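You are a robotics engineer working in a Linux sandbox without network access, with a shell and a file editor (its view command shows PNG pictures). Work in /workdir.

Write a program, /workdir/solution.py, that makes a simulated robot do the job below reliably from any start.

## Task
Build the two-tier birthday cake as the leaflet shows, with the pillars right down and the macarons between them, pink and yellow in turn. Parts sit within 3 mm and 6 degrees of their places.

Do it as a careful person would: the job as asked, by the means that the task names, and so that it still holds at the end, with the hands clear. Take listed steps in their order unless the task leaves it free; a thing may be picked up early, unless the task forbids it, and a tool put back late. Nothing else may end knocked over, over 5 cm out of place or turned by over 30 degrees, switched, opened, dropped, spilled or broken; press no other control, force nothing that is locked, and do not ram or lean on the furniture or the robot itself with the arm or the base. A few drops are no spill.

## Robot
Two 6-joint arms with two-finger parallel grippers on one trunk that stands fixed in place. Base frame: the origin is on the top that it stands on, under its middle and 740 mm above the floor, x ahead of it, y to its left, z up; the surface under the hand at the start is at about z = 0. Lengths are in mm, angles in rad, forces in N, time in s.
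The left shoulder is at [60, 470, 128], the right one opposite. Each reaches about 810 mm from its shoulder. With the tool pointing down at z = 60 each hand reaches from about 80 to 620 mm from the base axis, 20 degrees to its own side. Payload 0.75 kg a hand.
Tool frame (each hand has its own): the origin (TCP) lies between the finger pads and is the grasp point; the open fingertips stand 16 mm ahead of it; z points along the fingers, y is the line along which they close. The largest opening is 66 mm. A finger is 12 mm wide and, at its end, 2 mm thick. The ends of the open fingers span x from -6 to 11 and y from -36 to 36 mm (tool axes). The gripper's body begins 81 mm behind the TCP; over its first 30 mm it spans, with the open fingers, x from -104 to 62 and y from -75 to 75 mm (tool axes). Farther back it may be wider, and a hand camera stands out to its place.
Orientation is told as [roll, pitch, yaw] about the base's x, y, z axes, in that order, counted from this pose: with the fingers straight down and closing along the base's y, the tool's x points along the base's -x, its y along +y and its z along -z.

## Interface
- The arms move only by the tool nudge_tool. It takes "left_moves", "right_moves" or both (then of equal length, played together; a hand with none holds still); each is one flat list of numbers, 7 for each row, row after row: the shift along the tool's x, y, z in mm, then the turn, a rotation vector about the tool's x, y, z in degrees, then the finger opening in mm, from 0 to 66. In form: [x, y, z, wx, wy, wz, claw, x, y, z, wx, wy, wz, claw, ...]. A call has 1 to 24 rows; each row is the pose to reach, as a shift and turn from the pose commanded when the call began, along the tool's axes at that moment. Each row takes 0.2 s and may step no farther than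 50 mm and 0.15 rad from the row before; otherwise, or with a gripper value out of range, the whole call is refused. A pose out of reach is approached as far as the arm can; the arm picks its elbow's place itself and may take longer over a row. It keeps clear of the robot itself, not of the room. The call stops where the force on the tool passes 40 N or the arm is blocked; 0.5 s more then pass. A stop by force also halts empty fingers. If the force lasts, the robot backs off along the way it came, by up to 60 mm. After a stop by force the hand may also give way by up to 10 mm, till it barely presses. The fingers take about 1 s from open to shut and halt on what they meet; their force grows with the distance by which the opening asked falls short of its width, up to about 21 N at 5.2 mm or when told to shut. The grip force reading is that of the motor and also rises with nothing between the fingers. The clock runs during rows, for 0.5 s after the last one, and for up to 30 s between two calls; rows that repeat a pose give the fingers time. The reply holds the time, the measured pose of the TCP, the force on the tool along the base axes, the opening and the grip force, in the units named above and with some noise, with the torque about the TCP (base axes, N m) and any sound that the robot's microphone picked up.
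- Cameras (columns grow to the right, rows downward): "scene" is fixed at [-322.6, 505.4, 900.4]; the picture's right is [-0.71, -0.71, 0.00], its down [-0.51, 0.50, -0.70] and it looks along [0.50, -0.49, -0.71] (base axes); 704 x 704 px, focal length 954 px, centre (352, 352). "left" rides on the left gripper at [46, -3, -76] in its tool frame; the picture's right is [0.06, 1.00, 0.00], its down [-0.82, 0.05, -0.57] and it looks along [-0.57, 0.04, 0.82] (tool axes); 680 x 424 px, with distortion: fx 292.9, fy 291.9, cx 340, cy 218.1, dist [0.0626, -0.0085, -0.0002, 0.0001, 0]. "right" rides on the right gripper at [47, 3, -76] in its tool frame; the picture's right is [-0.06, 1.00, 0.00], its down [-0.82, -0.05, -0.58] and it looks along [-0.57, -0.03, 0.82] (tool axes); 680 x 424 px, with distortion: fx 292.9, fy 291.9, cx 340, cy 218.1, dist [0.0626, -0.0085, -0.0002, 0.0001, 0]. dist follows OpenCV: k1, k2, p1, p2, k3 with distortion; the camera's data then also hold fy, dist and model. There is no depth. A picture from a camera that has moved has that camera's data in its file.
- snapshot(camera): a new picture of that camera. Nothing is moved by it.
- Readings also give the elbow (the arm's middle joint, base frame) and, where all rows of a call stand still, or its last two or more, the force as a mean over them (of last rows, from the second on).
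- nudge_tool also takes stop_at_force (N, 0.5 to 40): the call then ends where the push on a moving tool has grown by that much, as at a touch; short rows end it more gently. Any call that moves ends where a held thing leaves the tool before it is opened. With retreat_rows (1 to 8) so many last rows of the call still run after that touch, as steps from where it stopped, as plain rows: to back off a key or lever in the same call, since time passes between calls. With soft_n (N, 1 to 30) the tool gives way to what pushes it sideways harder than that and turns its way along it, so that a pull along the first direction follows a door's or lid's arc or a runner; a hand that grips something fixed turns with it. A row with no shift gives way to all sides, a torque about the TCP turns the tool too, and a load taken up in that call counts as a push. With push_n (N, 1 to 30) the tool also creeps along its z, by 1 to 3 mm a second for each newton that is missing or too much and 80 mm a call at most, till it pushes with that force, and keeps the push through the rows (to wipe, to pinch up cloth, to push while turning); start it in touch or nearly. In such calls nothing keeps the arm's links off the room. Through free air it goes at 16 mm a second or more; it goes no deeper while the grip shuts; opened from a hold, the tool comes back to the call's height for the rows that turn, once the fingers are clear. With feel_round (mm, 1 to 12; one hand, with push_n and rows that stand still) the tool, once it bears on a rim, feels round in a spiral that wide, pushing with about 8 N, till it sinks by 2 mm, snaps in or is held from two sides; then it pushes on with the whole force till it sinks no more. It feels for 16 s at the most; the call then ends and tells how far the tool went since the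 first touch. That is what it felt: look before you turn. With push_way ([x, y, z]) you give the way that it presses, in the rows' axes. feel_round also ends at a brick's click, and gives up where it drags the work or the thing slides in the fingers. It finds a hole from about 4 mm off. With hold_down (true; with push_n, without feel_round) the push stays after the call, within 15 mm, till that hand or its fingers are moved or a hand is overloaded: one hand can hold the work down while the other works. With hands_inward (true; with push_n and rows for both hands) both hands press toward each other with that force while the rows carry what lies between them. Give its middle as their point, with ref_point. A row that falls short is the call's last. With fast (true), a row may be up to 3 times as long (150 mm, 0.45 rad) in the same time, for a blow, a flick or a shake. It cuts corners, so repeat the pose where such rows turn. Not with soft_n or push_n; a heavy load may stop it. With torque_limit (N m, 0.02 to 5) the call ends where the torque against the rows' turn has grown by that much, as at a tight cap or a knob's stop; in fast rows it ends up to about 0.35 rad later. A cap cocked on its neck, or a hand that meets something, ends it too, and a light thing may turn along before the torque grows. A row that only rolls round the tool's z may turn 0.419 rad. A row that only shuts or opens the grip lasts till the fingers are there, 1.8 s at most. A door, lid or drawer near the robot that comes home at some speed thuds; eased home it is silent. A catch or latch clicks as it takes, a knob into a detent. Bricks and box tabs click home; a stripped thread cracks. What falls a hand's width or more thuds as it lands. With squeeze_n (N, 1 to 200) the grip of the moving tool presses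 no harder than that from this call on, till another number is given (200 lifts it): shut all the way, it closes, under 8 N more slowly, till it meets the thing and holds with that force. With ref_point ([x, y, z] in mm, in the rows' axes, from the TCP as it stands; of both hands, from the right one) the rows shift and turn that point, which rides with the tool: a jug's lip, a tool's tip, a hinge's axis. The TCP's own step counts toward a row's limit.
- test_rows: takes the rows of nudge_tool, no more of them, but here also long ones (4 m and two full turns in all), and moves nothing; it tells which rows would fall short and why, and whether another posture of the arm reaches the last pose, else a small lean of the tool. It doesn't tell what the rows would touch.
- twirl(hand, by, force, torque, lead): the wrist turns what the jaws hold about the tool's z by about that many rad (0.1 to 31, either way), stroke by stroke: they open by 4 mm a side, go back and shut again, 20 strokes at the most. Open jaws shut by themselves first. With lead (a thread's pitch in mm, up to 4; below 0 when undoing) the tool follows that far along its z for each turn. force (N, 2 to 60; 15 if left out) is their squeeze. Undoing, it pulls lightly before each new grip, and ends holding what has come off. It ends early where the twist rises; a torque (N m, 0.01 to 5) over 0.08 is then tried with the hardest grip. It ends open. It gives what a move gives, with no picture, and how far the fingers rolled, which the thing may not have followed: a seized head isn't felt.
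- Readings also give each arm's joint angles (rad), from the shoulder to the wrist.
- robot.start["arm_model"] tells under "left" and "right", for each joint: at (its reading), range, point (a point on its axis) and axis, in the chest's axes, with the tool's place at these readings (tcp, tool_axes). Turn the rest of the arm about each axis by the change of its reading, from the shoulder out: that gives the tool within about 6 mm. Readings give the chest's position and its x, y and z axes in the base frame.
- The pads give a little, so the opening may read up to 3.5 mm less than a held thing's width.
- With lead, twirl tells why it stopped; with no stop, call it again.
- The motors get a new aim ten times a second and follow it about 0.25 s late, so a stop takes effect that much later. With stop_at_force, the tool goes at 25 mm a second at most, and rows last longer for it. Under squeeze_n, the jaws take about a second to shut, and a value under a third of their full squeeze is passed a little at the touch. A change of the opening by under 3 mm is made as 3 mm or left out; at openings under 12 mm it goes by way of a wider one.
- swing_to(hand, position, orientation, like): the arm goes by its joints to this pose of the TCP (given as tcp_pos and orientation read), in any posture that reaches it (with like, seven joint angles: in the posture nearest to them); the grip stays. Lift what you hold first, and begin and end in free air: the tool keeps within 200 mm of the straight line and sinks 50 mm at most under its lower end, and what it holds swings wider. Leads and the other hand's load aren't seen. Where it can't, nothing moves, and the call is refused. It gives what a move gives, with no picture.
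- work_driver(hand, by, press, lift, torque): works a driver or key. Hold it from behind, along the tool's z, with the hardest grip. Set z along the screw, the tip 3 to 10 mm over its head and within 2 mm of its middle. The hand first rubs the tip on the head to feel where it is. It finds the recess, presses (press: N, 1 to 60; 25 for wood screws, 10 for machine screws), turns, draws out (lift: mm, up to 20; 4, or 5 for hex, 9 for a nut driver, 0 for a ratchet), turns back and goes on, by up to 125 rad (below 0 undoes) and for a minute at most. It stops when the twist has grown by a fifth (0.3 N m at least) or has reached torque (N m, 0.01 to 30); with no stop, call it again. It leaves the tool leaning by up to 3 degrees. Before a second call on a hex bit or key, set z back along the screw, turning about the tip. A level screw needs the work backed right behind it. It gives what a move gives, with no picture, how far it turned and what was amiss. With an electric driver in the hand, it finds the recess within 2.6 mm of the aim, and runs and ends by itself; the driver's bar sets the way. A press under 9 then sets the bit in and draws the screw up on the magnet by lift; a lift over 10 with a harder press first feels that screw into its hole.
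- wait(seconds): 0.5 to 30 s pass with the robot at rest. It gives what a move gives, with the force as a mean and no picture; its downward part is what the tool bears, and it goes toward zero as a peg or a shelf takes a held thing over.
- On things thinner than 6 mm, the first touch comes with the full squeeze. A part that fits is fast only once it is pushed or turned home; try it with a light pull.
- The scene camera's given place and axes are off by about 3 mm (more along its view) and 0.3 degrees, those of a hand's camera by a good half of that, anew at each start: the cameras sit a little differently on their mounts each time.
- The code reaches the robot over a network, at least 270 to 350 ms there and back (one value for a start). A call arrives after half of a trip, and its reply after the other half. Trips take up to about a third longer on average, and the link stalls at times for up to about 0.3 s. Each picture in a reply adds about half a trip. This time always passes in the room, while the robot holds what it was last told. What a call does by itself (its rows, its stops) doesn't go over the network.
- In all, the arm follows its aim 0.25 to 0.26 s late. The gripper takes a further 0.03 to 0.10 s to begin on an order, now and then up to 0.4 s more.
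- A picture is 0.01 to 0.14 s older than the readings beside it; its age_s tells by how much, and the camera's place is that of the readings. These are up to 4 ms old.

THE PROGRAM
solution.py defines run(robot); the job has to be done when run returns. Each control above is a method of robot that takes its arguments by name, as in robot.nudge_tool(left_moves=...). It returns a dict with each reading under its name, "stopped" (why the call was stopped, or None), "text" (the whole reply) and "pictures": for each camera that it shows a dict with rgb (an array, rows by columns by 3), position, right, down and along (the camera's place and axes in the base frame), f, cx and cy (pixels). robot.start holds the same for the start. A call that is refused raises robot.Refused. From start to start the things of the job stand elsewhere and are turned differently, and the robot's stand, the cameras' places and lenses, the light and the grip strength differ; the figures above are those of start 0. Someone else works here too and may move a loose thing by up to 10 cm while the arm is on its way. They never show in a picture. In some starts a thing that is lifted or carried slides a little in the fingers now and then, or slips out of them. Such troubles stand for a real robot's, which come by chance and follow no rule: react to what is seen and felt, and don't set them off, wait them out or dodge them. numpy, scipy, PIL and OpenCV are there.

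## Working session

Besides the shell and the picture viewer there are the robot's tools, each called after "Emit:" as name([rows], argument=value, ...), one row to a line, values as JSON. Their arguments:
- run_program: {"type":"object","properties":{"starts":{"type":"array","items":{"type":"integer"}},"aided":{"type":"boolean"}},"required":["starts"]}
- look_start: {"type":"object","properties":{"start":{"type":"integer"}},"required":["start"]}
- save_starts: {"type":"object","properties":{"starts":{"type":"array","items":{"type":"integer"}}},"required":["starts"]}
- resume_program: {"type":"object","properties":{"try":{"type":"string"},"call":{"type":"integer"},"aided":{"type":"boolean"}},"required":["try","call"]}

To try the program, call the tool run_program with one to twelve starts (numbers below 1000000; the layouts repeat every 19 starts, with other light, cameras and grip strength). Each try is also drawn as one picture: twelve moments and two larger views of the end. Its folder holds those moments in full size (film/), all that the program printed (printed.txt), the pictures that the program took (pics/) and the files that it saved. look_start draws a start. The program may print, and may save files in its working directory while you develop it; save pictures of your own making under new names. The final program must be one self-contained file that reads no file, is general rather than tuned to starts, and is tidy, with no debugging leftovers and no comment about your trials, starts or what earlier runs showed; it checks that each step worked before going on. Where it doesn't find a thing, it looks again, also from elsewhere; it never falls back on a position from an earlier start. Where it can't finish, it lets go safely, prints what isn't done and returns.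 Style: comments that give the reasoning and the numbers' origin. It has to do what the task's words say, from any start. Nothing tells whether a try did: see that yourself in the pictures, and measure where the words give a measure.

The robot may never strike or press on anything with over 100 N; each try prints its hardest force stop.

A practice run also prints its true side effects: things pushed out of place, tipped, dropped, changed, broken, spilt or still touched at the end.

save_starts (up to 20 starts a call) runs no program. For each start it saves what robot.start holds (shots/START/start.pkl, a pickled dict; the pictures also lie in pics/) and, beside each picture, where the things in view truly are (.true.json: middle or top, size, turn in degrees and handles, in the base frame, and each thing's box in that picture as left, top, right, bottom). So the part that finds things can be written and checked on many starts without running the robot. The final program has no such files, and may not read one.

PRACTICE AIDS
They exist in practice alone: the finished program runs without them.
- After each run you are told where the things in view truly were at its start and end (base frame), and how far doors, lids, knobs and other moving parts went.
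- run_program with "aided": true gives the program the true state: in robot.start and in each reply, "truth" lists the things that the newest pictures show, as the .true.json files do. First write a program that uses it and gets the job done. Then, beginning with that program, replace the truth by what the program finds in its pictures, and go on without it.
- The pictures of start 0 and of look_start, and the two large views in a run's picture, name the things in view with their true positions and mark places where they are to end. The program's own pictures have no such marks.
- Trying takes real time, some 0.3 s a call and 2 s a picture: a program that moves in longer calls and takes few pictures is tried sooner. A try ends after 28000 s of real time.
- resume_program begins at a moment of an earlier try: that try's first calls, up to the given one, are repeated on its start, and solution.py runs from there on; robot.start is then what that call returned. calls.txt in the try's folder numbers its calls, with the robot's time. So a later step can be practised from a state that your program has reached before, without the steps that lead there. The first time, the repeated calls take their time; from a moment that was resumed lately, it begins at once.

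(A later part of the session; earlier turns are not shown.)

```bash
cd /workdir && cat $(ls -d runs/* | tail -1)/dbg.txt | sed 's/dq \[[^]]*\] q \[[^]]*\]//' | cut -c1-330
```

```text
cake [331.62  19.78   0.  ] 0.962671905697446
[-0.18 -0.13 -0.32 -0.58  0.66  2.74] [-0.45 -0.51 10.36] [-0.52 -0.41 -1.48] [ 0.05 -0.26 -0.09]
[-0.03 -0.28 -0.27 -0.02 -0.26 -2.74] [ 0.28 -0.25  4.02] [-0.53  1.24 -0.04] [-0.23 -0.09  0.08]
CAL calls 30 54.8
grip 9.499175583349501 [ 0.  0. 68.] 29.999999999999996
rod [168.78 224.16   4.03] 0.5824175824175825 [-0.3  -0.14  0.  ]
rod [167.35 225.01   3.05] 0.26956521739130435 [ 0.41 -0.07  0.  ]
at         l t67.8 miss [-0.26  0.41 -1.3 ] [ 0.35 -0.15 -0.07]  F [ 1.5 -1.2  0.5] gap 32.0
settled    l t67.8 miss [-0.26  0.41 -1.3 ] [ 0.35 -0.15 -0.07]  F [ 1.5 -1.2  0.5] gap 32.0
shut       l t69.2 miss [-0.66 -0.09 -1.71] [ 0.05 -0.03 -0.01]  F [ 0.8 -0.2  2.8] gap 14.5
32.6
lifted     l t71.5 miss [-1.35 -0.15 53.93] [-0.06 -0.04 -0.24]  F [ 0.2  0.9 -2.7] gap 14.5
in hand [-2.49 -0.88  0.06] [-1.18  0.96  0.15] 0.34814814814814815
hover tip-hole [ 0.45 -0.45 13.71] axis [ 1.45 -1.8 ] slip [-1.36 -0.22  0.06] [-0.51  2.36  0.12] agree 0.47 0.85 cake [331.01  20.68   0.  ] verr [0.41 0.11 0.07] [-0.15 -0.03 -0.71] true [([371.0, -20.0, 137.0], 0)]
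[ 0.16 -0.38 -0.46]
near tip-hole [ 0.75 -1.31  4.38] axis [-1.47  1.73] slip [1.49 0.01 0.39] [ 0.22 -2.42  0.09] agree 0.48 0.83 cake [331.08  21.27   0.  ] verr [ 0.24 -0.26 -0.01] [-0.33 -0.31 -0.55] true [([369.0, -18.0, 128.0], 2)]
[0.49 0.09 0.57]
h-3        l t102.9 miss [ 0.58 -0.14  1.04] [ 0.11 -0.03  0.05]  F [ 0.5 -0.7  0.6] gap 14.5
    cmd-read [-2.78 -2.52  7.01] None 
h-8        l t104.6 miss [-0.4  -0.03  0.11] [-0.09 -0.14 -0.08]  F [ 1.  -1.4  1.1] gap 14.5
    cmd-read [-2.28 -2.42  6.94] None 
h-16       l t106.2 miss [-0.2   0.48  1.37] [-0.43 -0.1   0.01]  F [-0.2 -0.9  0.2] gap 14.5
    cmd-read [3.31 0.41 5.57] None 
h-26       l t107.9 miss [ 0.05  0.05 -0.62] [-0.06  0.05 -0.09]  F [ 0.8 -0.6  1.1] gap 14.5
    cmd-read [-1.63 -3.63  6.26] None 
in tip-hole [ -1.19   2.25 -26.17] axis [ 1.55 -2.94] slip [-2.48  0.2   0.51] [0.17 3.32 0.14] agree 0.37 0.69 cake [330.82  21.13   0.  ] verr [ 0.16  0.   -0.05] [-0.34 -0.09 -0.54] true [([369.0, -18.0, 97.0], 0)]
h-36       l t110.6 miss [ 0.38 -0.85 -0.43] [-0.04  0.13 -0.13]  F [-0.3  0.2  0.9] gap 14.5
    cmd-read [-1.85 -2.73  6.31] None 
h-44       l t112.2 miss [-0.18 -0.04 -0.14] [ 0.25 -0.05  0.05]  F [ 0.8 -1.   0.9] gap 14.5
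    cmd-read [-1.88 -2.92  6.73] None 
h-49       l t113.3 miss [-0.38 -0.4   0.24] [-0.05  0.01  0.14]  F [-0.4 -0.7  1.1] gap 14.5
    cmd-read [4.04 0.99 6.5 ] None 
in tip-hole [  1.91   1.33 -48.81] axis [-0.6  -2.09] slip [2.53 2.68 0.14] [ 1.31 -1.83 -0.16] agree 0.21 0.74 cake [330.94  20.82   0.  ] verr [ 0.55 -0.02  0.22] [-0.2  -0.14 -0.63] true [([369.0, -18.0, 75.0], 0)]
h-53       l t115.4 miss [0.62 0.06 0.03] [-0.09  0.1   0.25]  F [-0.8 -0.4  0.6] gap 14.5
    cmd-read [3.43 0.92 6.48] None 
h-57       l t116.6 miss [ 0.14 -0.48  1.42] [-0.25 -0.21  0.19]  F [ 0.8 -0.9  1. ] gap 14.5
    cmd-read [-3.07 -2.65  5.07] None 
h-61       l t117.8 miss [ 0.32 -1.21  3.5 ] [-0.37 -0.21 -0.25]  F [-1.1  0.5  7. ] gap 14.5
    cmd-read [2.32 2.14 1.62] None 
in tip-hole [  2.05   0.76 -57.59] axis [-1.08 -1.12] slip [-0.37 -0.46  0.51] [-0.09 -0.61 -0.01] agree 0.16 0.25 cake [331.37  20.05   0.  ] verr [-0.02  0.03 -0.07] [-0.18  0.03 -0.13] true [([370.0, -19.0, 66.0], 1)]
[([191.0, 356.0, 59.0], 0, [4.0, 114.0]), ([184.0, 312.0, 59.0], 0, [4.0, 114.0]), ([176.0, 267.0, 59.0], 0, [4.0, 114.0]), ([369.0, -19.0, 67.0], 0, [12.0, 122.0])] [{'name': 'large blue cake', 'centre': [328.0, 19.0, 35.0], 'size': [236.0, 236.0, 70.0], 'yaw': -87.0, 'tilt': 0, 'foot_top_z': [0.0, 70.0]}]
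grip 9.443683523628742 [ 0.  0. 68.] 29.999999999999996
rod [176.79 267.52   4.7 ] 0.6847826086956522 [-0.1  -0.23  0.  ]
rod [176.54 268.19   4.61] 0.3697478991596639 [-0.06 -0.28  0.  ]
at         l t142.4 miss [-0.48 -0.1  -0.61] [ 0.19 -0.05 -0.08]  F [-0.1 -0.2  1. ] gap 31.5
settled    l t142.4 miss [-0.48 -0.1  -0.61] [ 0.19 -0.05 -0.08]  F [-0.1 -0.2  1. ] gap 31.5
shut       l t143.6 miss [-1.08 -0.5  -1.22] [0.2  0.18 0.01]  F [ 0.5 -0.1  2.2] gap 14.5
33.1
lifted     l t145.8 miss [-1.41 -0.69 54.05] [-0.1   0.12 -0.44]  F [ 0.   0.  -1.7] gap 14.5
in hand [-0.23  0.31 -1.3 ] [0.23 1.35 0.02] 0.3383458646616541
hover tip-hole [ 2.83 -3.1  15.72] axis [-0.93  1.8 ] slip [ 1.06  1.44 -1.72] [ 0.72 -1.37  0.1 ] agree 0.49 0.74 cake [331.32  20.86   0.  ] verr [-0.08 -0.01  0.06] [-0.23 -0.04 -0.28] true [([293.0, -23.0, 140.0], 1)]
[-0.07  0.47 -0.68]
near tip-hole [ 0.31 -0.72  5.01] axis [0.28 0.48] slip [0.03 0.15 0.3 ] [ 0.06 -0.22  0.17] agree 0.45 0.71 cake [331.35  21.     0.  ] verr [-0.04  0.06  0.04] [-0.29  0.01 -0.3 ] true [([292.0, -22.0, 129.0], 2)]
[-0.35  0.7  -1.01]
h-6        l t165.9 miss [0.2  0.37 0.7 ] [-0.1   0.27  0.28]  F [0.7 0.4 0.4] gap 14.5
    cmd-read [-2.69 -2.76  4.69] None 
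h-30       l t168.2 miss [ 0.56 -0.83  1.91] [-0.29 -0.1   0.23]  F [ 0.8 -1.6  0.9] gap 14.5
    cmd-read [-3.5  -2.21  2.96] None 
h-52       l t170.2 miss [ 0.43 -0.63  0.51] [-0.03 -0.12  0.1 ]  F [ 1.9 -1.   2.8] gap 14.5
    cmd-read [-3.71 -1.73  2.72] None 
h-56       l t171.2 miss [ 0.53 -0.66  1.81] [ 0.02 -0.12 -0.19]  F [-2.3  0.4  4.1] gap 14.5
    cmd-read [1.63 1.61 1.  ] None 
in tip-hole [  1.9   -1.65 -53.61] axis [-1.25  0.23] slip [0.66 1.42 0.95] [ 1.17 -0.3   0.04] agree 0.14 0.61 cake [331.57  21.19   0.  ] verr [ 0.05 -0.11  0.12] [-0.08 -0.09 -0.18] true [([291.0, -23.0, 69.0], 2)]
[([191.0, 356.0, 59.0], 0, [4.0, 114.0]), ([183.0, 311.0, 59.0], 0, [4.0, 114.0]), ([290.0, -22.0, 67.0], 0, [12.0, 122.0]), ([369.0, -19.0, 67.0], 0, [12.0, 122.0])] [{'name': 'large blue cake', 'centre': [328.0, 19.0, 35.0], 'size': [236.0, 236.0, 70.0], 'yaw': -87.0, 'tilt': 0, 'foot_top_z': [0.0, 70.0]}]
```

```bash
cd /workdir && ls && ls src dev runs v && wc -l src/* dev/*
```

```text
build.sh
dev
pics
runs
shots
solution.py
src
start0
tab.py
v
v_list.txt
dev:
a1.py
a10.py
a11.py
a12.py
a13.py
a14.py
a15.py
a16.py
a17.py
a18.py
a19.py
a2.py
a20.py
a3.py
a4.py
a5.py
a6.py
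a7.py
a8.py
a9.py
ana.py
crop.py
dv.py
e1.py
e2.py
e3.py
e4.py
e5.py
h.py
lay.py
mont.py
w.py
xlib.py

runs:
002_start18
003_start18
004_start3
005_start3
005_start5
006_start3
007_start3
008_start3
009_start3

src:
10_geo.py
20_arm.py
30_vision.py
40_things.py
50_moves.py
55_grips.py
70_skills.py

v:
a.png
b.png
leaf.npy
leaf.png
m0.png
m1.png
m2.png
m3.png
m4.png
s3.pkl
s3b.pkl
views_004_start3.pkl
   108 src/10_geo.py
   286 src/20_arm.py
   298 src/30_vision.py
   212 src/40_things.py
   119 src/50_moves.py
   118 src/55_grips.py
    55 src/70_skills.py
    43 dev/a1.py
    16 dev/a10.py
    18 dev/a11.py
    16 dev/a12.py
    56 dev/a13.py
     9 dev/a14.py
    35 dev/a15.py
    15 dev/a16.py
    34 dev/a17.py
    30 dev/a18.py
    10 dev/a19.py
    16 dev/a2.py
    15 dev/a20.py
    34 dev/a3.py
    15 dev/a4.py
    14 dev/a5.py
    24 dev/a6.py
    20 dev/a7.py
    23 dev/a8.py
    38 dev/a9.py
    45 dev/ana.py
    11 dev/crop.py
    58 dev/dv.py
    35 dev/e1.py
    29 dev/e2.py
    43 dev/e3.py
    46 dev/e4.py
    49 dev/e5.py
    38 dev/h.py
    10 dev/lay.py
    11 dev/mont.py
    11 dev/w.py
    37 dev/xlib.py
  2100 total
```

```bash
cd /workdir && cat src/0* src/10_geo.py src/20_arm.py
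```

```text
import itertools

import cv2
import numpy as np
from scipy.spatial.distance import cdist
from scipy.spatial.transform import Rotation

# ------------------------------------------------------------------------------------------------
# Geometry. A pose is a 4 x 4 matrix; lengths are in mm.
# ------------------------------------------------------------------------------------------------

UP = np.array([0.0, 0.0, 1.0])
FINGERS_DOWN = np.diag([-1.0, 1.0, -1.0])      # the tool's axes at the orientation [0, 0, 0]


def turn(vector):
    return cv2.Rodrigues(np.asarray(vector, float))[0]


def turn_of(matrix):
    return Rotation.from_matrix(matrix[:3, :3]).as_rotvec()


def pose(place=(0, 0, 0), axes=None):
    result = np.eye(4)
    result[:3, 3] = place
    if axes is not None:
        result[:3, :3] = axes
    return result


def inverse(frame):
    return pose(-frame[:3, :3].T @ frame[:3, 3], frame[:3, :3].T)


def apply(frame, points):
    return np.asarray(points, float) @ frame[:3, :3].T + frame[:3, 3]


def shifted(frame, shift):
    return pose(frame[:3, 3] + shift, frame[:3, :3])


def small(six):
    """The pose of a shift (first three) and a rotation vector (last three)."""
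    return pose(six[:3], turn(six[3:]))


def about_z(angle):
    return turn(UP * angle)


def heading(angle):
    return np.array([np.cos(angle), np.sin(angle), 0.0])


def bearing(vector):
    return np.arctan2(vector[1], vector[0])


def wrap(angle, period=2 * np.pi):
    return (angle + period / 2) % period - period / 2


def length(vector):
    return float(np.linalg.norm(vector))


def unit(vector):
    return np.asarray(vector, float) / max(length(vector), 1e-9)


def squared_up(axes):
    """The rotation nearest to axes that were given with few digits."""
    left, _, right = np.linalg.svd(np.asarray(axes, float))
    return left @ right


def angle_about(axis, start, end):
    """The turn about the axis that brings one direction as near as can be to another."""
    return np.arctan2(axis @ np.cross(start, end), start @ end - (start @ axis) * (end @ axis))


def between(start, end, part):
    swing = turn_of(end[:3, :3] @ start[:3, :3].T)
    return pose(start[:3, 3] + part * (end[:3, 3] - start[:3, 3]), turn(swing * part) @ start[:3, :3])


def tool_axes(yaw, lean=0.0):
    """Fingers down, closing across the heading `yaw`, their tips leaning toward it by `lean`."""
    return about_z(yaw) @ turn([0, -lean, 0]) @ FINGERS_DOWN


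class Unknown:
    """A few numbers to be estimated, with what is believed about them so far."""

    def __init__(self, value, spread):
        self.value = np.array(value, float)
        self.loosen(spread)

    def loosen(self, spread):
        self.cov = np.diag(np.broadcast_to(np.square(spread, dtype=float), self.value.shape))

    @property
    def spread(self):
        return np.sqrt(np.diag(self.cov))


# ------------------------------------------------------------------------------------------------
# The arms
# ------------------------------------------------------------------------------------------------

JOINTS = [0, 1, 3, 4, 5, 6]       # of the seven angles in a reading, the third is no joint
WIDE_OPEN = 66.0
SPARE_REACH = 14.0                # the last of the reach is kept for sag and corrections

# A joint comes to rest short of its command by its friction, and beyond it by its sag (rad, the
# sag per unit of Arm.load). These are starting values; each arm learns the rest as it moves.
FRICTION = np.array([5.0, 12.0, 8.0, 3.0, 3.0, 5.0]) * 1e-3
SAG = np.array([0.0, 2.8, 3.3, 15.0, 5.0, 0.0]) * 1e-3
# A joint is left alone where its move would shift the fingers by under about a quarter of a mm.
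DEAD_BAND = np.array([0.5, 0.6, 0.8, 1.5, 1.5, 4.0]) * 1e-3

# How far an arm truly is from its readings: six joint offsets (rad, largest at the wrist), the
# give of shoulder, elbow and wrist under their load, and the seat of the camera (the given
# "good half" of 3 mm and 0.3 degrees).
CALIBRATION_SPREAD = np.r_[np.radians([0.5, 0.6, 0.8, 2.0, 2.0, 4.0]), 0.001, 0.002, 0.02,
                           1.5, 1.5, 2.0, np.radians([0.2, 0.2, 0.2])]


class Arm:
    """Kinematics of one arm, what it truly does, and what it was last told."""

    def __init__(self, side, start):
        model = start["arm_model"][side]
        chest = pose(start["chest position"], squared_up(np.transpose(start["chest axes"])))
        self.side = side
        self.points = apply(chest, np.array(model["point"])[JOINTS])
        self.axes = np.array([unit(chest[:3, :3] @ model["axis"][j]) for j in JOINTS])
        self.zero = np.array(model["at"])[JOINTS]
        self.limits = np.array(model["range"])[JOINTS]
        self.home = chest @ pose(model["tcp"], squared_up(np.transpose(model["tool_axes"])))
        self.shoulder = self.points[1]
        self.wrist = apply(inverse(self.home), self.points[4])
        self.calibration = Unknown(np.zeros(15), CALIBRATION_SPREAD)
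        self.opening = WIDE_OPEN
        self.held = None
        self.gain = 1.0                         # what makes the work top grey in its camera
        self.way = np.zeros(6)                  # the way that each joint last moved
        self.learned = np.zeros((2, 6))         # what the friction model misses, down and up
        self.read(start)
        self.command = self.angles.copy()
        self.mounts = []
        self.note_mount(start["pictures"][side])

    def read(self, reply):
        side = self.side
        axes = Rotation.from_euler("xyz", reply[side + "_orientation"]).as_matrix() @ FINGERS_DOWN
        self.read_pose = pose(reply[side + "_tcp_pos"], axes)
        # The tool's pose has more digits than the joint angles, so these are taken from it.
        self.angles = self.solve(self.read_pose, np.array(reply[side + "_joint angles"])[JOINTS], self.as_read)
        self.force = np.array(reply[side + "_contact_force"])
        self.gap = reply[side + "_opening"]

    def note_mount(self, picture):
        """The camera's given place on the hand, as the median over the pictures so far."""
        mount = inverse(self.read_pose) @ given_pose(picture)
        self.mounts.append(np.r_[mount[:3, 3], turn_of(mount)])
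        self.mount = small(np.median(self.mounts, axis=0))

    def chain(self, angles):
        """The tool's pose, and a point and the axis of each joint."""
        axes, shift = np.eye(3), np.zeros(3)
        points, lines = np.empty((6, 3)), np.empty((6, 3))
        for j in range(6):
            points[j], lines[j] = axes @ self.points[j] + shift, axes @ self.axes[j]
            step = turn(lines[j] * (angles[j] - self.zero[j]))
            axes, shift = step @ axes, step @ (shift - points[j]) + points[j]
        return pose(shift, axes) @ self.home, points, lines

    def load(self, angles):
        """Gravity's torque on each joint, about in N m, from rough masses of arm and hand."""
        tool, points, lines = self.chain(angles)
        torque = np.zeros(6)
        for middle, mass, last in (((points[1] + points[2]) / 2, 0.8, 2), ((points[2] + points[4]) / 2, 0.7, 3),
                                   (apply(tool, [0, 0, -120]), 0.8, 6)):
            arms = middle - points[:last]
            torque[:last] += mass * (lines[:last, 1] * arms[:, 0] - lines[:last, 0] * arms[:, 1]) / 100
        return torque

    def as_read(self, angles):
        return self.chain(angles)

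    def truly(self, angles):
        value = self.calibration.value
        give = np.array([0, value[6], value[7], value[8], value[8], 0])
        return self.chain(angles + value[:6] + give * self.load(angles))

    @property
    def tool(self):
        """Where the tool truly is."""
        return self.truly(self.angles)[0]

    @property
    def camera(self):
        """The camera's true pose in the tool's frame."""
        return self.mount @ small(self.calibration.value[9:])

    def solve(self, goal, seed, model=None):
        """Joint angles near the seed that bring the tool to the goal, or as near as they can."""
        angles = np.array(seed, float)
        weight = np.array([1, 1, 1, 200, 200, 200.0])
        for _ in range(30):
            tool, points, lines = (model or self.truly)(angles)
            miss = np.r_[goal[:3, 3] - tool[:3, 3], turn_of(goal[:3, :3] @ tool[:3, :3].T)] * weight
            if length(miss) < 0.02:
                break
            slope = np.vstack([np.cross(lines, tool[:3, 3] - points).T, lines.T]) * weight[:, None]
            step = np.linalg.solve(slope.T @ slope + np.eye(6), slope.T @ miss)
            angles = np.clip(angles + step * min(1, 0.4 / np.abs(step).max()), *self.limits.T)
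        return angles

    def posture(self, goal):
        """The joint angles, elbow up, for a pose of the tool; None where the arm is not at ease.

        This is the closed form for the arm as read, which is near enough to plan with.
        """
        wrist = apply(goal, self.wrist) - self.shoulder
        upper, fore = self.points[2] - self.shoulder, self.points[4] - self.points[2]
        if not 150 < length(wrist) < length(upper) + length(fore) - SPARE_REACH or length(wrist[:2]) < 70:
            return None
        bend = np.arccos((wrist @ wrist - upper @ upper - fore @ fore) / (2 * length(upper) * length(fore)))
        steps = np.zeros(6)
        steps[0] = angle_about(self.axes[0], upper + fore, wrist)
        steps[2] = bend - angle_about(self.axes[2], upper, fore)
        swing, elbow = turn(self.axes[0] * steps[0]), turn(self.axes[2] * steps[2])
        steps[1] = angle_about(self.axes[1], upper + elbow @ fore, swing.T @ wrist)
        rest = (swing @ turn(self.axes[1] * steps[1]) @ elbow).T @ goal[:3, :3] @ self.home[:3, :3].T
        steps[4] = np.arccos(np.clip(self.axes[3] @ rest @ self.axes[5], -1, 1)) - self.zero[4]
        pitch = turn(self.axes[4] * steps[4])
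        steps[3] = angle_about(self.axes[3], pitch @ self.axes[5], rest @ self.axes[5])
        rest = (turn(self.axes[3] * steps[3]) @ pitch).T @ rest
        steps[5] = angle_about(self.axes[5], self.axes[4], rest @ self.axes[4])
        angles = wrap(self.zero + steps)
        # Clear of the joints' ends, and of the straight wrist, where two of them spin wildly.
        inside = (angles > self.limits[:, 0] + 0.12) & (angles < self.limits[:, 1] - 0.12)
        return angles if inside.all() and angles[4] > 0.3 else None

    def line(self, corners, seed=None):
        """The postures along straight lines through these poses, from the seed's posture on."""
        postures = [self.angles if seed is None else seed]
        start = self.truly(postures[0])[0]
        for end in corners:
            count = int(span(start, end) / 20) + 1
            for k in range(count):
                postures.append(self.solve(between(start, end, (k + 1) / count), postures[-1]))
            start = end
        return postures

    def paced(self, postures, step):
        """Postures along a way, the tool at most `step` mm on from each to the next, easing in and out."""
        fine = np.vstack([postures[0]] + [np.linspace(a, b, int(np.abs(b - a).max() / 0.1) + 2)[1:]
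                                          for a, b in zip(postures, postures[1:])])
        tools = [self.chain(angles)[0] for angles in fine]
        legs = np.maximum([span(a, b) for a, b in zip(tools, tools[1:])], 180 * np.abs(np.diff(fine, axis=0)).max(1))
        marks = np.r_[0, np.cumsum(legs + 1e-6)]
        count = int(np.ceil(marks[-1] / step))
        speeds = np.r_[0.5, np.ones(count - 1), 0.6, 0.25] if count > 1 else np.ones(1 + (marks[-1] > 5))
        ways = np.cumsum(speeds) / speeds.sum() * marks[-1]
        return np.transpose([np.interp(ways, marks, column) for column in fine.T])

    def lead(self, angles, way):
        """How far the command has to be ahead of these angles for a joint that moves this way."""
        learned = np.where(way > 0, self.learned[1], np.where(way < 0, self.learned[0], self.learned.mean(0)))
        return FRICTION * way - SAG * self.load(angles) + learned

    def commands(self, postures):
        """The joint commands under which the arm goes through these postures."""
        aim, way = self.angles.copy(), self.way.copy()
        # A joint that goes on the same way keeps the lead that it has now: if it stuck short of
        # its last aim, it is thereby pushed harder.
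        rest = np.clip(self.command - aim - self.lead(aim, way), -0.6 * FRICTION, 0.6 * FRICTION + 0.004)
        rest = np.where(way < 0, np.clip(self.command - aim - self.lead(aim, way), -0.6 * FRICTION - 0.004,
                                         0.6 * FRICTION), rest)
        result, moved = [], np.zeros(6, bool)
        for wanted in postures:
            step = wanted - aim
            moves = np.abs(step) > DEAD_BAND
            rest = np.where(moves & (np.sign(step) != way), 0.0, rest * np.exp(-np.abs(step) / 0.2))
            way, aim, moved = np.where(moves, np.sign(step), way), np.where(moves, wanted, aim), moved | moves
            result.append(aim + self.lead(aim, way) + rest)
        return result, way

    def learn(self, before):
        """After a free move: note how much lead the joints that did move have turned out to need."""
        miss = self.command - self.angles - self.lead(self.angles, self.way)
        for j in np.flatnonzero(np.abs(self.angles - before) > 0.006):
            self.learned[int(self.way[j] > 0), j] += 0.3 * np.clip(miss[j], -FRICTION[j], FRICTION[j])


def given_pose(picture):
    return pose(picture["position"], squared_up(np.transpose([picture["right"], picture["down"], picture["along"]])))


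def span(start, end):
    """The way between two poses in mm; a turn counts as the arc of a point 280 mm out."""
    return max(length(end[:3, 3] - start[:3, 3]), 280 * length(turn_of(inverse(start) @ end)))


class Body:
    """Both arms: turns true poses into rows, and pictures into views."""

    def __init__(self, robot):
        self.robot = robot
        self.left, self.right = self.arms = Arm("left", robot.start), Arm("right", robot.start)

    def other(self, arm):
        return self.right if arm is self.left else self.left

    def take(self, reply):
        for arm in self.arms:
            arm.read(reply)
        return reply

    def anchor(self, arm):
        """Rows count from the commanded pose, which no reading tells; a swing to the spot sets it."""
        arm.way = np.zeros(6)
        arm.command = arm.angles + arm.lead(arm.angles, arm.way)
        goal = arm.chain(arm.command)[0]
        orientation = Rotation.from_matrix(goal[:3, :3] @ FINGERS_DOWN).as_euler("xyz")
        self.take(self.robot.swing_to(hand=arm.side, position=goal[:3, 3].tolist(), orientation=orientation.tolist(),
                                      like=np.insert(arm.angles, 2, 0.0).tolist()))

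    def play(self, plans, **options):
        """Sends lists of joint commands, one list an arm. Returns the last reply."""
        count = max(len(plan) for plan in plans.values())
        steps = [{arm: plan[min(k, len(plan) - 1)] for arm, plan in plans.items()} for k in range(count)]
        rows, last = [], {arm: arm.command for arm in plans}
        for step in steps:
            # A row may step 50 mm and 0.15 rad at most.
            jumps = [inverse(arm.chain(last[arm])[0]) @ arm.chain(step[arm])[0] for arm in plans]
            parts = int(max(max(length(jump[:3, 3]) / 46, length(turn_of(jump)) / 0.138) for jump in jumps)) + 1
            rows += [{arm: last[arm] + (step[arm] - last[arm]) * (k + 1) / parts for arm in plans} for k in range(parts)]
            last = step
        for batch in np.array_split(rows, -(-len(rows) // 24)):
            moves = {}
            for arm in plans:
                back = inverse(arm.chain(arm.command)[0])
                shifts = [back @ arm.chain(row[arm])[0] for row in batch]
                moves[arm.side + "_moves"] = [float(v) for shift in shifts
                                              for v in (*shift[:3, 3], *np.degrees(turn_of(shift)), arm.opening)]
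            reply = self.take(self.robot.nudge_tool(**moves, **options))
            for arm in plans:
                arm.command = batch[-1][arm]
            if reply["stopped"]:
                for arm in plans:
                    arm.command = arm.angles + arm.lead(arm.angles, 0 * arm.way)
                break
        return reply

    def follow(self, arm, postures, step=40.0, **options):
        """Takes an arm through these postures. Returns whether it ran to the end."""
        before = arm.angles
        plan, arm.way = arm.commands(arm.paced(postures, step))
        if self.play({arm: plan}, **options)["stopped"]:
            return False
        arm.learn(before)
        return True

    def move(self, arm, *corners, step=25.0, **options):
        """Takes the true tool along straight lines through these poses."""
        return self.follow(arm, arm.line(corners), step, **options)

    def settle(self, arm, goal, point=(0, 0, 0), sideways=0.8, upright=2.0, tries=5):
        """Corrects until a point of the tool is this near to its place. Returns what is left."""
        for attempt in range(tries + 1):
            miss = apply(goal, point) - apply(arm.tool, point)
            if attempt == tries or (length(miss[:2]) <= sideways and abs(miss[2]) <= upright):
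                return miss
            self.move(arm, goal, step=12.0)

    def grip(self, arm, opening, squeeze=200, rows=1):
        arm.opening = opening
        return self.play({arm: [arm.command] * rows}, squeeze_n=squeeze)

    def look(self, arm):
        picture = self.robot.snapshot(camera=arm.side)["pictures"][arm.side]
        arm.note_mount(picture)
        view = View(picture, arm.gain, arm)
        for body in arm_bodies(arm, True) + arm_bodies(self.other(arm), False):
            view.cover(body)
        return view

cat: 'src/0*': No such file or directory
```

```bash
cd /workdir && cat src/30_vision.py
```

```text
# ------------------------------------------------------------------------------------------------
# Seeing: a thing's outline is drawn into the pictures where it is believed to be, the true edges
# are sought across it, and the beliefs are corrected until both agree.
# ------------------------------------------------------------------------------------------------

# What a calibrated arm's pose may still be off by in one picture (mm, rad).
VIEW_SPREAD = np.r_[0.4, 0.4, 0.4, np.radians([0.12, 0.12, 0.12])]


class View:
    """A picture, with the means to go between its pixels and the base frame."""

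    def __init__(self, picture, gain, arm=None):
        self.arm = arm
        self.raw = picture["rgb"]
        self.height, self.width = self.raw.shape[:2]
        self.lens = np.array([[picture["f"], 0, picture["cx"] - 0.5],
                              [0, picture.get("fy", picture["f"]), picture["cy"] - 0.5], [0, 0, 1]])
        self.distortion = np.array(picture.get("dist", np.zeros(5)), float)
        self.given = given_pose(picture)
        self.error = Unknown(np.zeros(6), VIEW_SPREAD)
        self.blocked = np.zeros(self.raw.shape[:2], np.uint8)
        if arm:
            self.angles = arm.solve(self.given @ inverse(arm.mount), arm.angles, arm.as_read)
            self.gap = arm.gap
            self.cached = (None, None)
        self.balance(gain)

    def balance(self, gain):
        self.rgb = cv2.GaussianBlur(self.raw.astype(np.float32), (0, 0), 0.6) * np.float32(gain)

    @property
    def tool(self):
        key = self.arm.calibration.value.tobytes()
        if self.cached[0] != key:
            self.cached = (key, self.arm.truly(self.angles)[0])
        return self.cached[1] @ small(self.error.value)

    @property
    def camera(self):
        return self.tool @ self.arm.camera if self.arm else self.given @ small(self.error.value)

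    def pixels(self, local):
        """Pixels of points in the camera's frame; NaN far outside of its field."""
        flat = local[..., :2] / np.maximum(local[..., 2:], 1e-3)
        square = np.sum(flat ** 2, axis=-1, keepdims=True)
        flat = flat * np.where(square < 4, 1 + self.distortion[0] * square + self.distortion[1] * square ** 2, np.nan)
        return flat * self.lens.diagonal()[:2] + self.lens[:2, 2]

    def project(self, points):
        return self.pixels(apply(inverse(self.camera), points))

    def on_level(self, pixels, height):
        """Where the rays of these pixels meet the level at this height."""
        flat = cv2.undistortPoints(np.array(pixels, float).reshape(-1, 1, 2), self.lens, self.distortion)[:, 0]
        camera = self.camera
        rays = np.c_[flat, np.ones(len(flat))] @ camera[:3, :3].T
        return camera[:3, 3] + rays * ((height - camera[2, 3]) / np.minimum(rays[:, 2], -1e-3))[:, None]

    def cover(self, corners):
        """Marks what a convex body with these corners hides, with a rim of 2 px."""
        local = apply(inverse(self.camera), corners)
        if local[:, 2].max() < 3:
            return
        flat = cv2.convexHull((local[:, :2] / np.maximum(local[:, 2:], 3)).astype(np.float32))
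        area, part = cv2.intersectConvexConvex(flat, np.float32([[-1.3, -0.9], [1.3, -0.9], [1.3, 0.9], [-1.3, 0.9]]))
        if area > 0:
            border = np.linspace(part[:, 0], np.roll(part[:, 0], -1, axis=0), 8, axis=1).reshape(-1, 2)
            border = self.pixels(np.c_[border, np.ones(len(border))]).round().astype(np.int32)
            cv2.fillPoly(self.blocked, [border], 1)
            cv2.polylines(self.blocked, [border], True, 1, 4)

    def shows(self, pixels, margin=3):
        """Which pixels lie in the picture and not behind the robot."""
        pixels = np.nan_to_num(pixels, nan=-99)
        x, y = pixels[..., 0], pixels[..., 1]
        inside = (x >= margin) & (y >= margin) & (x < self.width - 1 - margin) & (y < self.height - 1 - margin)
        rows, columns = np.clip(y, 0, self.height - 1).astype(int), np.clip(x, 0, self.width - 1).astype(int)
        return inside & (self.blocked[rows, columns] == 0)

    def sample(self, pixels, image=None):
        image = self.rgb if image is None else image
        flat = np.nan_to_num(pixels, nan=-99).astype(np.float32).reshape(-1, 2)
        padded = np.resize(flat, (-(-len(flat) // 512), 512, 2))
        values = cv2.remap(image, padded, None, cv2.INTER_LINEAR, borderMode=cv2.BORDER_REPLICATE)
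        return values.reshape(-1, *image.shape[2:])[:len(flat)].reshape(*pixels.shape[:-1], *image.shape[2:])


def ramp(value, low, high):
    return np.clip((value - low) / (high - low), 0, 1)


def likeness(kind, rgb):
    """From 0 to 1: how much colours look like a kind of thing, the work top being grey at 128."""
    red, green, blue = (rgb[..., k] + 6 for k in range(3))
    if kind == "blue":
        return ramp(blue / red, 1.25, 1.7)
    if kind == "sponge":          # the inside of a hole, from tan at its rim to black
        return np.maximum(ramp(red / blue, 1.05, 1.25), ramp(-green, -60, -40) * ramp(-blue / red, -1.3, -1.1))
    if kind == "white":
        return ramp(green, 90, 130) * ramp(-np.abs(np.log(red / blue)), -0.35, -0.22)
    if kind == "red":
        return ramp(red / green, 1.9, 2.6) * ramp(red, 50, 80)
    if kind == "pink":
        return ramp(red / green, 1.2, 1.42) * ramp(blue / green, 0.85, 1.0) * ramp(green, 45, 70)
    if kind == "yellow":
        return ramp(green / blue, 1.4, 1.9) * ramp(-red / green, -1.65, -1.45) * ramp(green, 45, 80)
    if kind == "gold":
        return ramp(green / blue, 1.25, 1.6) * ramp(red / green, 1.0, 1.1)
    if kind == "wood":
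        return ramp(red / blue, 1.25, 1.5) * ramp(-red / green, -1.7, -1.5) * ramp(-green / blue, -2.1, -1.8)
    return ramp(-rgb.max(axis=-1), -85, -60)      # the robot's black


def edge_likeness(kind, inner, outer):
    """How much the colours on both sides of an edge look like the border of this kind of thing."""
    if kind == "sponge":
        glaze = np.maximum(ramp(outer[..., 2] / (outer[..., 0] + 6), 1.0, 1.2), ramp(outer[..., 1], 130, 170))
        return likeness(kind, inner) * glaze * ramp(outer[..., 2], 45, 65)
    if kind == "white":
        step = ramp(inner[..., 1] / (outer[..., 1] + 6), 1.03, 1.15)
        return likeness(kind, inner) * np.maximum(step, 1 - likeness(kind, outer))
    if kind == "black":
        return likeness(kind, inner) * ramp(outer.max(axis=-1) / (inner.max(axis=-1) + 6), 1.2, 1.6)
    return likeness(kind, inner) * (1 - 0.9 * likeness(kind, outer))


def ring(radius, height, count=32, middle=(0, 0)):
    angles = np.arange(count) * 2 * np.pi / count
    return np.c_[middle[0] + radius * np.cos(angles), middle[1] + radius * np.sin(angles), np.full(count, height)]


def turned(profile, count=32, middle=(0, 0)):
    """The corners of a convex round body with these (height, radius) pairs."""
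    return np.vstack([ring(radius, height, count, middle) for height, radius in profile])


class Thing:
    """A shape and its pose: a rough one and an estimated correction.

    A thing in a hand has its pose in that hand's frame.
    """

    def __init__(self, shape, rough, spread=0.0, holder=None):
        self.shape, self.pieces = shape, shape.pieces
        self.put(rough, spread, holder)

    def put(self, rough, spread, holder=None):
        self.rough, self.holder = rough, holder
        self.error = Unknown(np.zeros(6), np.maximum(spread, 1e-6))

    @property
    def local(self):
        return self.rough @ small(self.error.value)

    def frame(self, views=()):
        if self.holder is None:
            return self.local
        return next((view.tool for view in views if view.arm is self.holder), self.holder.tool) @ self.local

    @property
    def place(self):
        return self.frame()[:3, 3]


def outline(view, pieces, frame, spacing=3.5):
    """Points on the pieces' silhouette: where on the thing, their outward normals, their pieces."""
    to_camera = inverse(view.camera) @ frame
    hulls = []
    for number, (kind, corners) in enumerate(pieces):
        local = apply(to_camera, corners)
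        if local[:, 2].min() > 8:
            # The hull is taken without the lens's distortion, where straight edges are straight.
            flat = (local[:, :2] / local[:, 2:] * view.lens[0, 0]).astype(np.float32)
            order = cv2.convexHull(flat, returnPoints=False)[:, 0]
            hulls.append((number, kind, corners[order], flat[order], local[order, 2]))
    found = []
    for number, kind, corners, flat, depths in hulls:
        sides = np.roll(flat, -1, axis=0) - flat
        marks = np.r_[0, np.cumsum(np.linalg.norm(sides, axis=1))]
        count = int(np.clip(marks[-1] / spacing, 16, 160))
        ways = (np.arange(count) + 0.5) * marks[-1] / count
        side = np.searchsorted(marks, ways) - 1
        after = (side + 1) % len(flat)
        part = (ways - marks[side]) / (marks[side + 1] - marks[side])
        spots = flat[side] + sides[side] * part[:, None]
        part = part * depths[side] / (part * depths[side] + (1 - part) * depths[after])
        points = corners[side] + (corners[after] - corners[side]) * part[:, None]
        normals = np.c_[sides[side, 1], -sides[side, 0]] / np.linalg.norm(sides[side], axis=1)[:, None]
        free = np.ones(count, bool)
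        for other, other_kind, _, border, _ in hulls:
            if other != number and other_kind == kind:
                edges = np.roll(border, -1, axis=0) - border
                offsets = (spots + 1.5 * normals)[:, None] - border
                free &= ~(offsets[..., 0] * edges[:, 1] - offsets[..., 1] * edges[:, 0] < 0).all(axis=1)
        # The normals in the picture proper follow from a small step along the silhouette.
        local = apply(to_camera, points)
        along = view.pixels(local + np.c_[-normals[:, 1], normals[:, 0], np.zeros(count)] * 0.01) - view.pixels(local)
        normals = np.c_[along[:, 1], -along[:, 0]] / np.linalg.norm(along, axis=1)[:, None]
        free &= view.shows(view.pixels(local))
        found.append((points[free], normals[free], np.full(free.sum(), number)))
    if not found:
        return np.zeros((0, 3)), np.zeros((0, 2)), np.zeros(0, int)
    return tuple(np.concatenate(column) for column in zip(*found))


def seek_edges(view, pixels, normals, kinds, reach):
    """The best edge within `reach` pixels along each normal, and whether there is one."""
    ways = np.arange(-reach - 3, reach + 3.01, 0.5)
    spots = pixels[:, None] + normals[:, None] * ways[:, None]
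    colours, seen = view.sample(spots), view.shows(spots, 0)
    # The slope is taken over 2 px; the colours of both sides 2 px from the edge, past the blur.
    slope = np.linalg.norm(colours[:, 8:-4] - colours[:, 4:-8], axis=2)
    score = np.zeros_like(slope)
    for kind in set(kinds):
        rows = kinds == kind
        score[rows] = edge_likeness(kind, colours[rows, 2:-10], colours[rows, 10:-2])
    score *= np.sqrt(ramp(slope, 8, 70)) * seen[:, 2:-10] * seen[:, 10:-2] * (1 - 0.4 * (ways[6:-6] / reach) ** 2)
    score[:, 1:-1] *= (slope[:, 1:-1] >= slope[:, :-2]) & (slope[:, 1:-1] >= slope[:, 2:])
    best = 1 + score[:, 1:-1].argmax(axis=1)
    rows = np.arange(len(best))
    before, peak, after = slope[rows, best - 1], slope[rows, best], slope[rows, best + 1]
    way = ways[6:-6][best] + 0.25 * np.clip((before - after) / np.minimum(before - 2 * peak + after, -1e-6), -1, 1)
    return pixels + normals * way[:, None], score[rows, best] > 0.2


def fit(views, things, reaches=(8, 5, 3, 2), also=(), fixed=(), room=None):
    """Corrects the things' poses, the views' own errors and `also` by what the views show.

    Returns, for each thing and view, how many outline points of each piece were in sight (not
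    hidden in the room) and how many of these lie on an edge of their kind.
    """
    unknowns = [view.error for view in views] + [thing.error for thing in things if thing not in fixed] + list(also)
    slots, size = {}, 0
    for unknown in unknowns:
        slots[unknown] = np.arange(size, size + len(unknown.value))
        size += len(unknown.value)
    prior = np.concatenate([unknown.value for unknown in unknowns])
    scale = np.concatenate([unknown.spread for unknown in unknowns])
    belief = np.zeros((size, size))
    for unknown, slot in slots.items():
        belief[np.ix_(slot, slot)] = np.linalg.inv(unknown.cov / np.outer(scale[slot], scale[slot]))
    tally = {}
    for reach in reaches:
        matches = []
        for view, thing in itertools.product(views, things):
            frame = thing.frame(views)
            points, normals, numbers = outline(view, thing.pieces, frame)
            if room and len(points):
                open_to_view = room.in_sight(view.camera[:3, 3], apply(frame, points), thing)
                points, normals, numbers = points[open_to_view], normals[open_to_view], numbers[open_to_view]
            count = len(thing.pieces)
            tally[thing, view] = np.bincount(numbers, minlength=count), np.zeros(count, int)
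            if len(points):
                kinds = np.array([thing.pieces[number][0] for number in numbers])
                edges, good = seek_edges(view, view.project(apply(frame, points)), normals, kinds, reach)
                if good.sum() >= 5:
                    matches.append((view, thing, points[good], normals[good], edges[good], numbers[good]))
        for _ in range(2):
            normal = belief.copy()
            pull = belief @ ((prior - np.concatenate([unknown.value for unknown in unknowns])) / scale)
            for view, thing, points, normals, edges, numbers in matches:
                def misses():
                    spots = view.project(apply(thing.frame(views), points))
                    return np.nan_to_num(np.sum((spots - edges) * normals, axis=1))

                involved = [view] + [other for other in views if other.arm and other.arm is thing.holder]
                used = {v.error for v in involved} | {v.arm.calibration for v in involved if v.arm} | {thing.error}
                miss, columns, slopes = misses(), [], []
                for unknown in (u for u in unknowns if u in used):
                    for k, column in enumerate(slots[unknown]):
                        if scale[column] > 1e-5:
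                            unknown.value[k] += 0.01 * scale[column]
                            slopes.append((misses() - miss) / 0.01)
                            unknown.value[k] -= 0.01 * scale[column]
                            columns.append(column)
                # Neighbouring edge points err alike, so each counts as if it were good to 1 px only.
                weight = 1 / (1 + (miss / max(0.7, reach / 3)) ** 2)
                slopes = np.array(slopes)
                normal[np.ix_(columns, columns)] += (slopes * weight) @ slopes.T
                pull[columns] -= slopes @ (weight * miss)
                tally[thing, view][1][:] = np.bincount(numbers[np.abs(miss) < 1.3], minlength=len(thing.pieces))
            step = np.linalg.solve(normal, pull) * scale
            for unknown, slot in slots.items():
                unknown.value += step[slot]
    cov = np.linalg.inv(normal) * np.outer(scale, scale)
    for unknown, slot in slots.items():
        unknown.cov = cov[np.ix_(slot, slot)]
    return tally


def agreement(tally, thing, pieces=slice(None)):
    """The share of the thing's outline, as far as it is in sight, that the pictures bear out."""
    counts = np.array([np.array(pair)[:, pieces].sum(axis=1) for (seen, _), pair in tally.items() if seen is thing])
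    in_sight, borne_out = counts.sum(axis=0)
    return borne_out / max(in_sight, 12)
```

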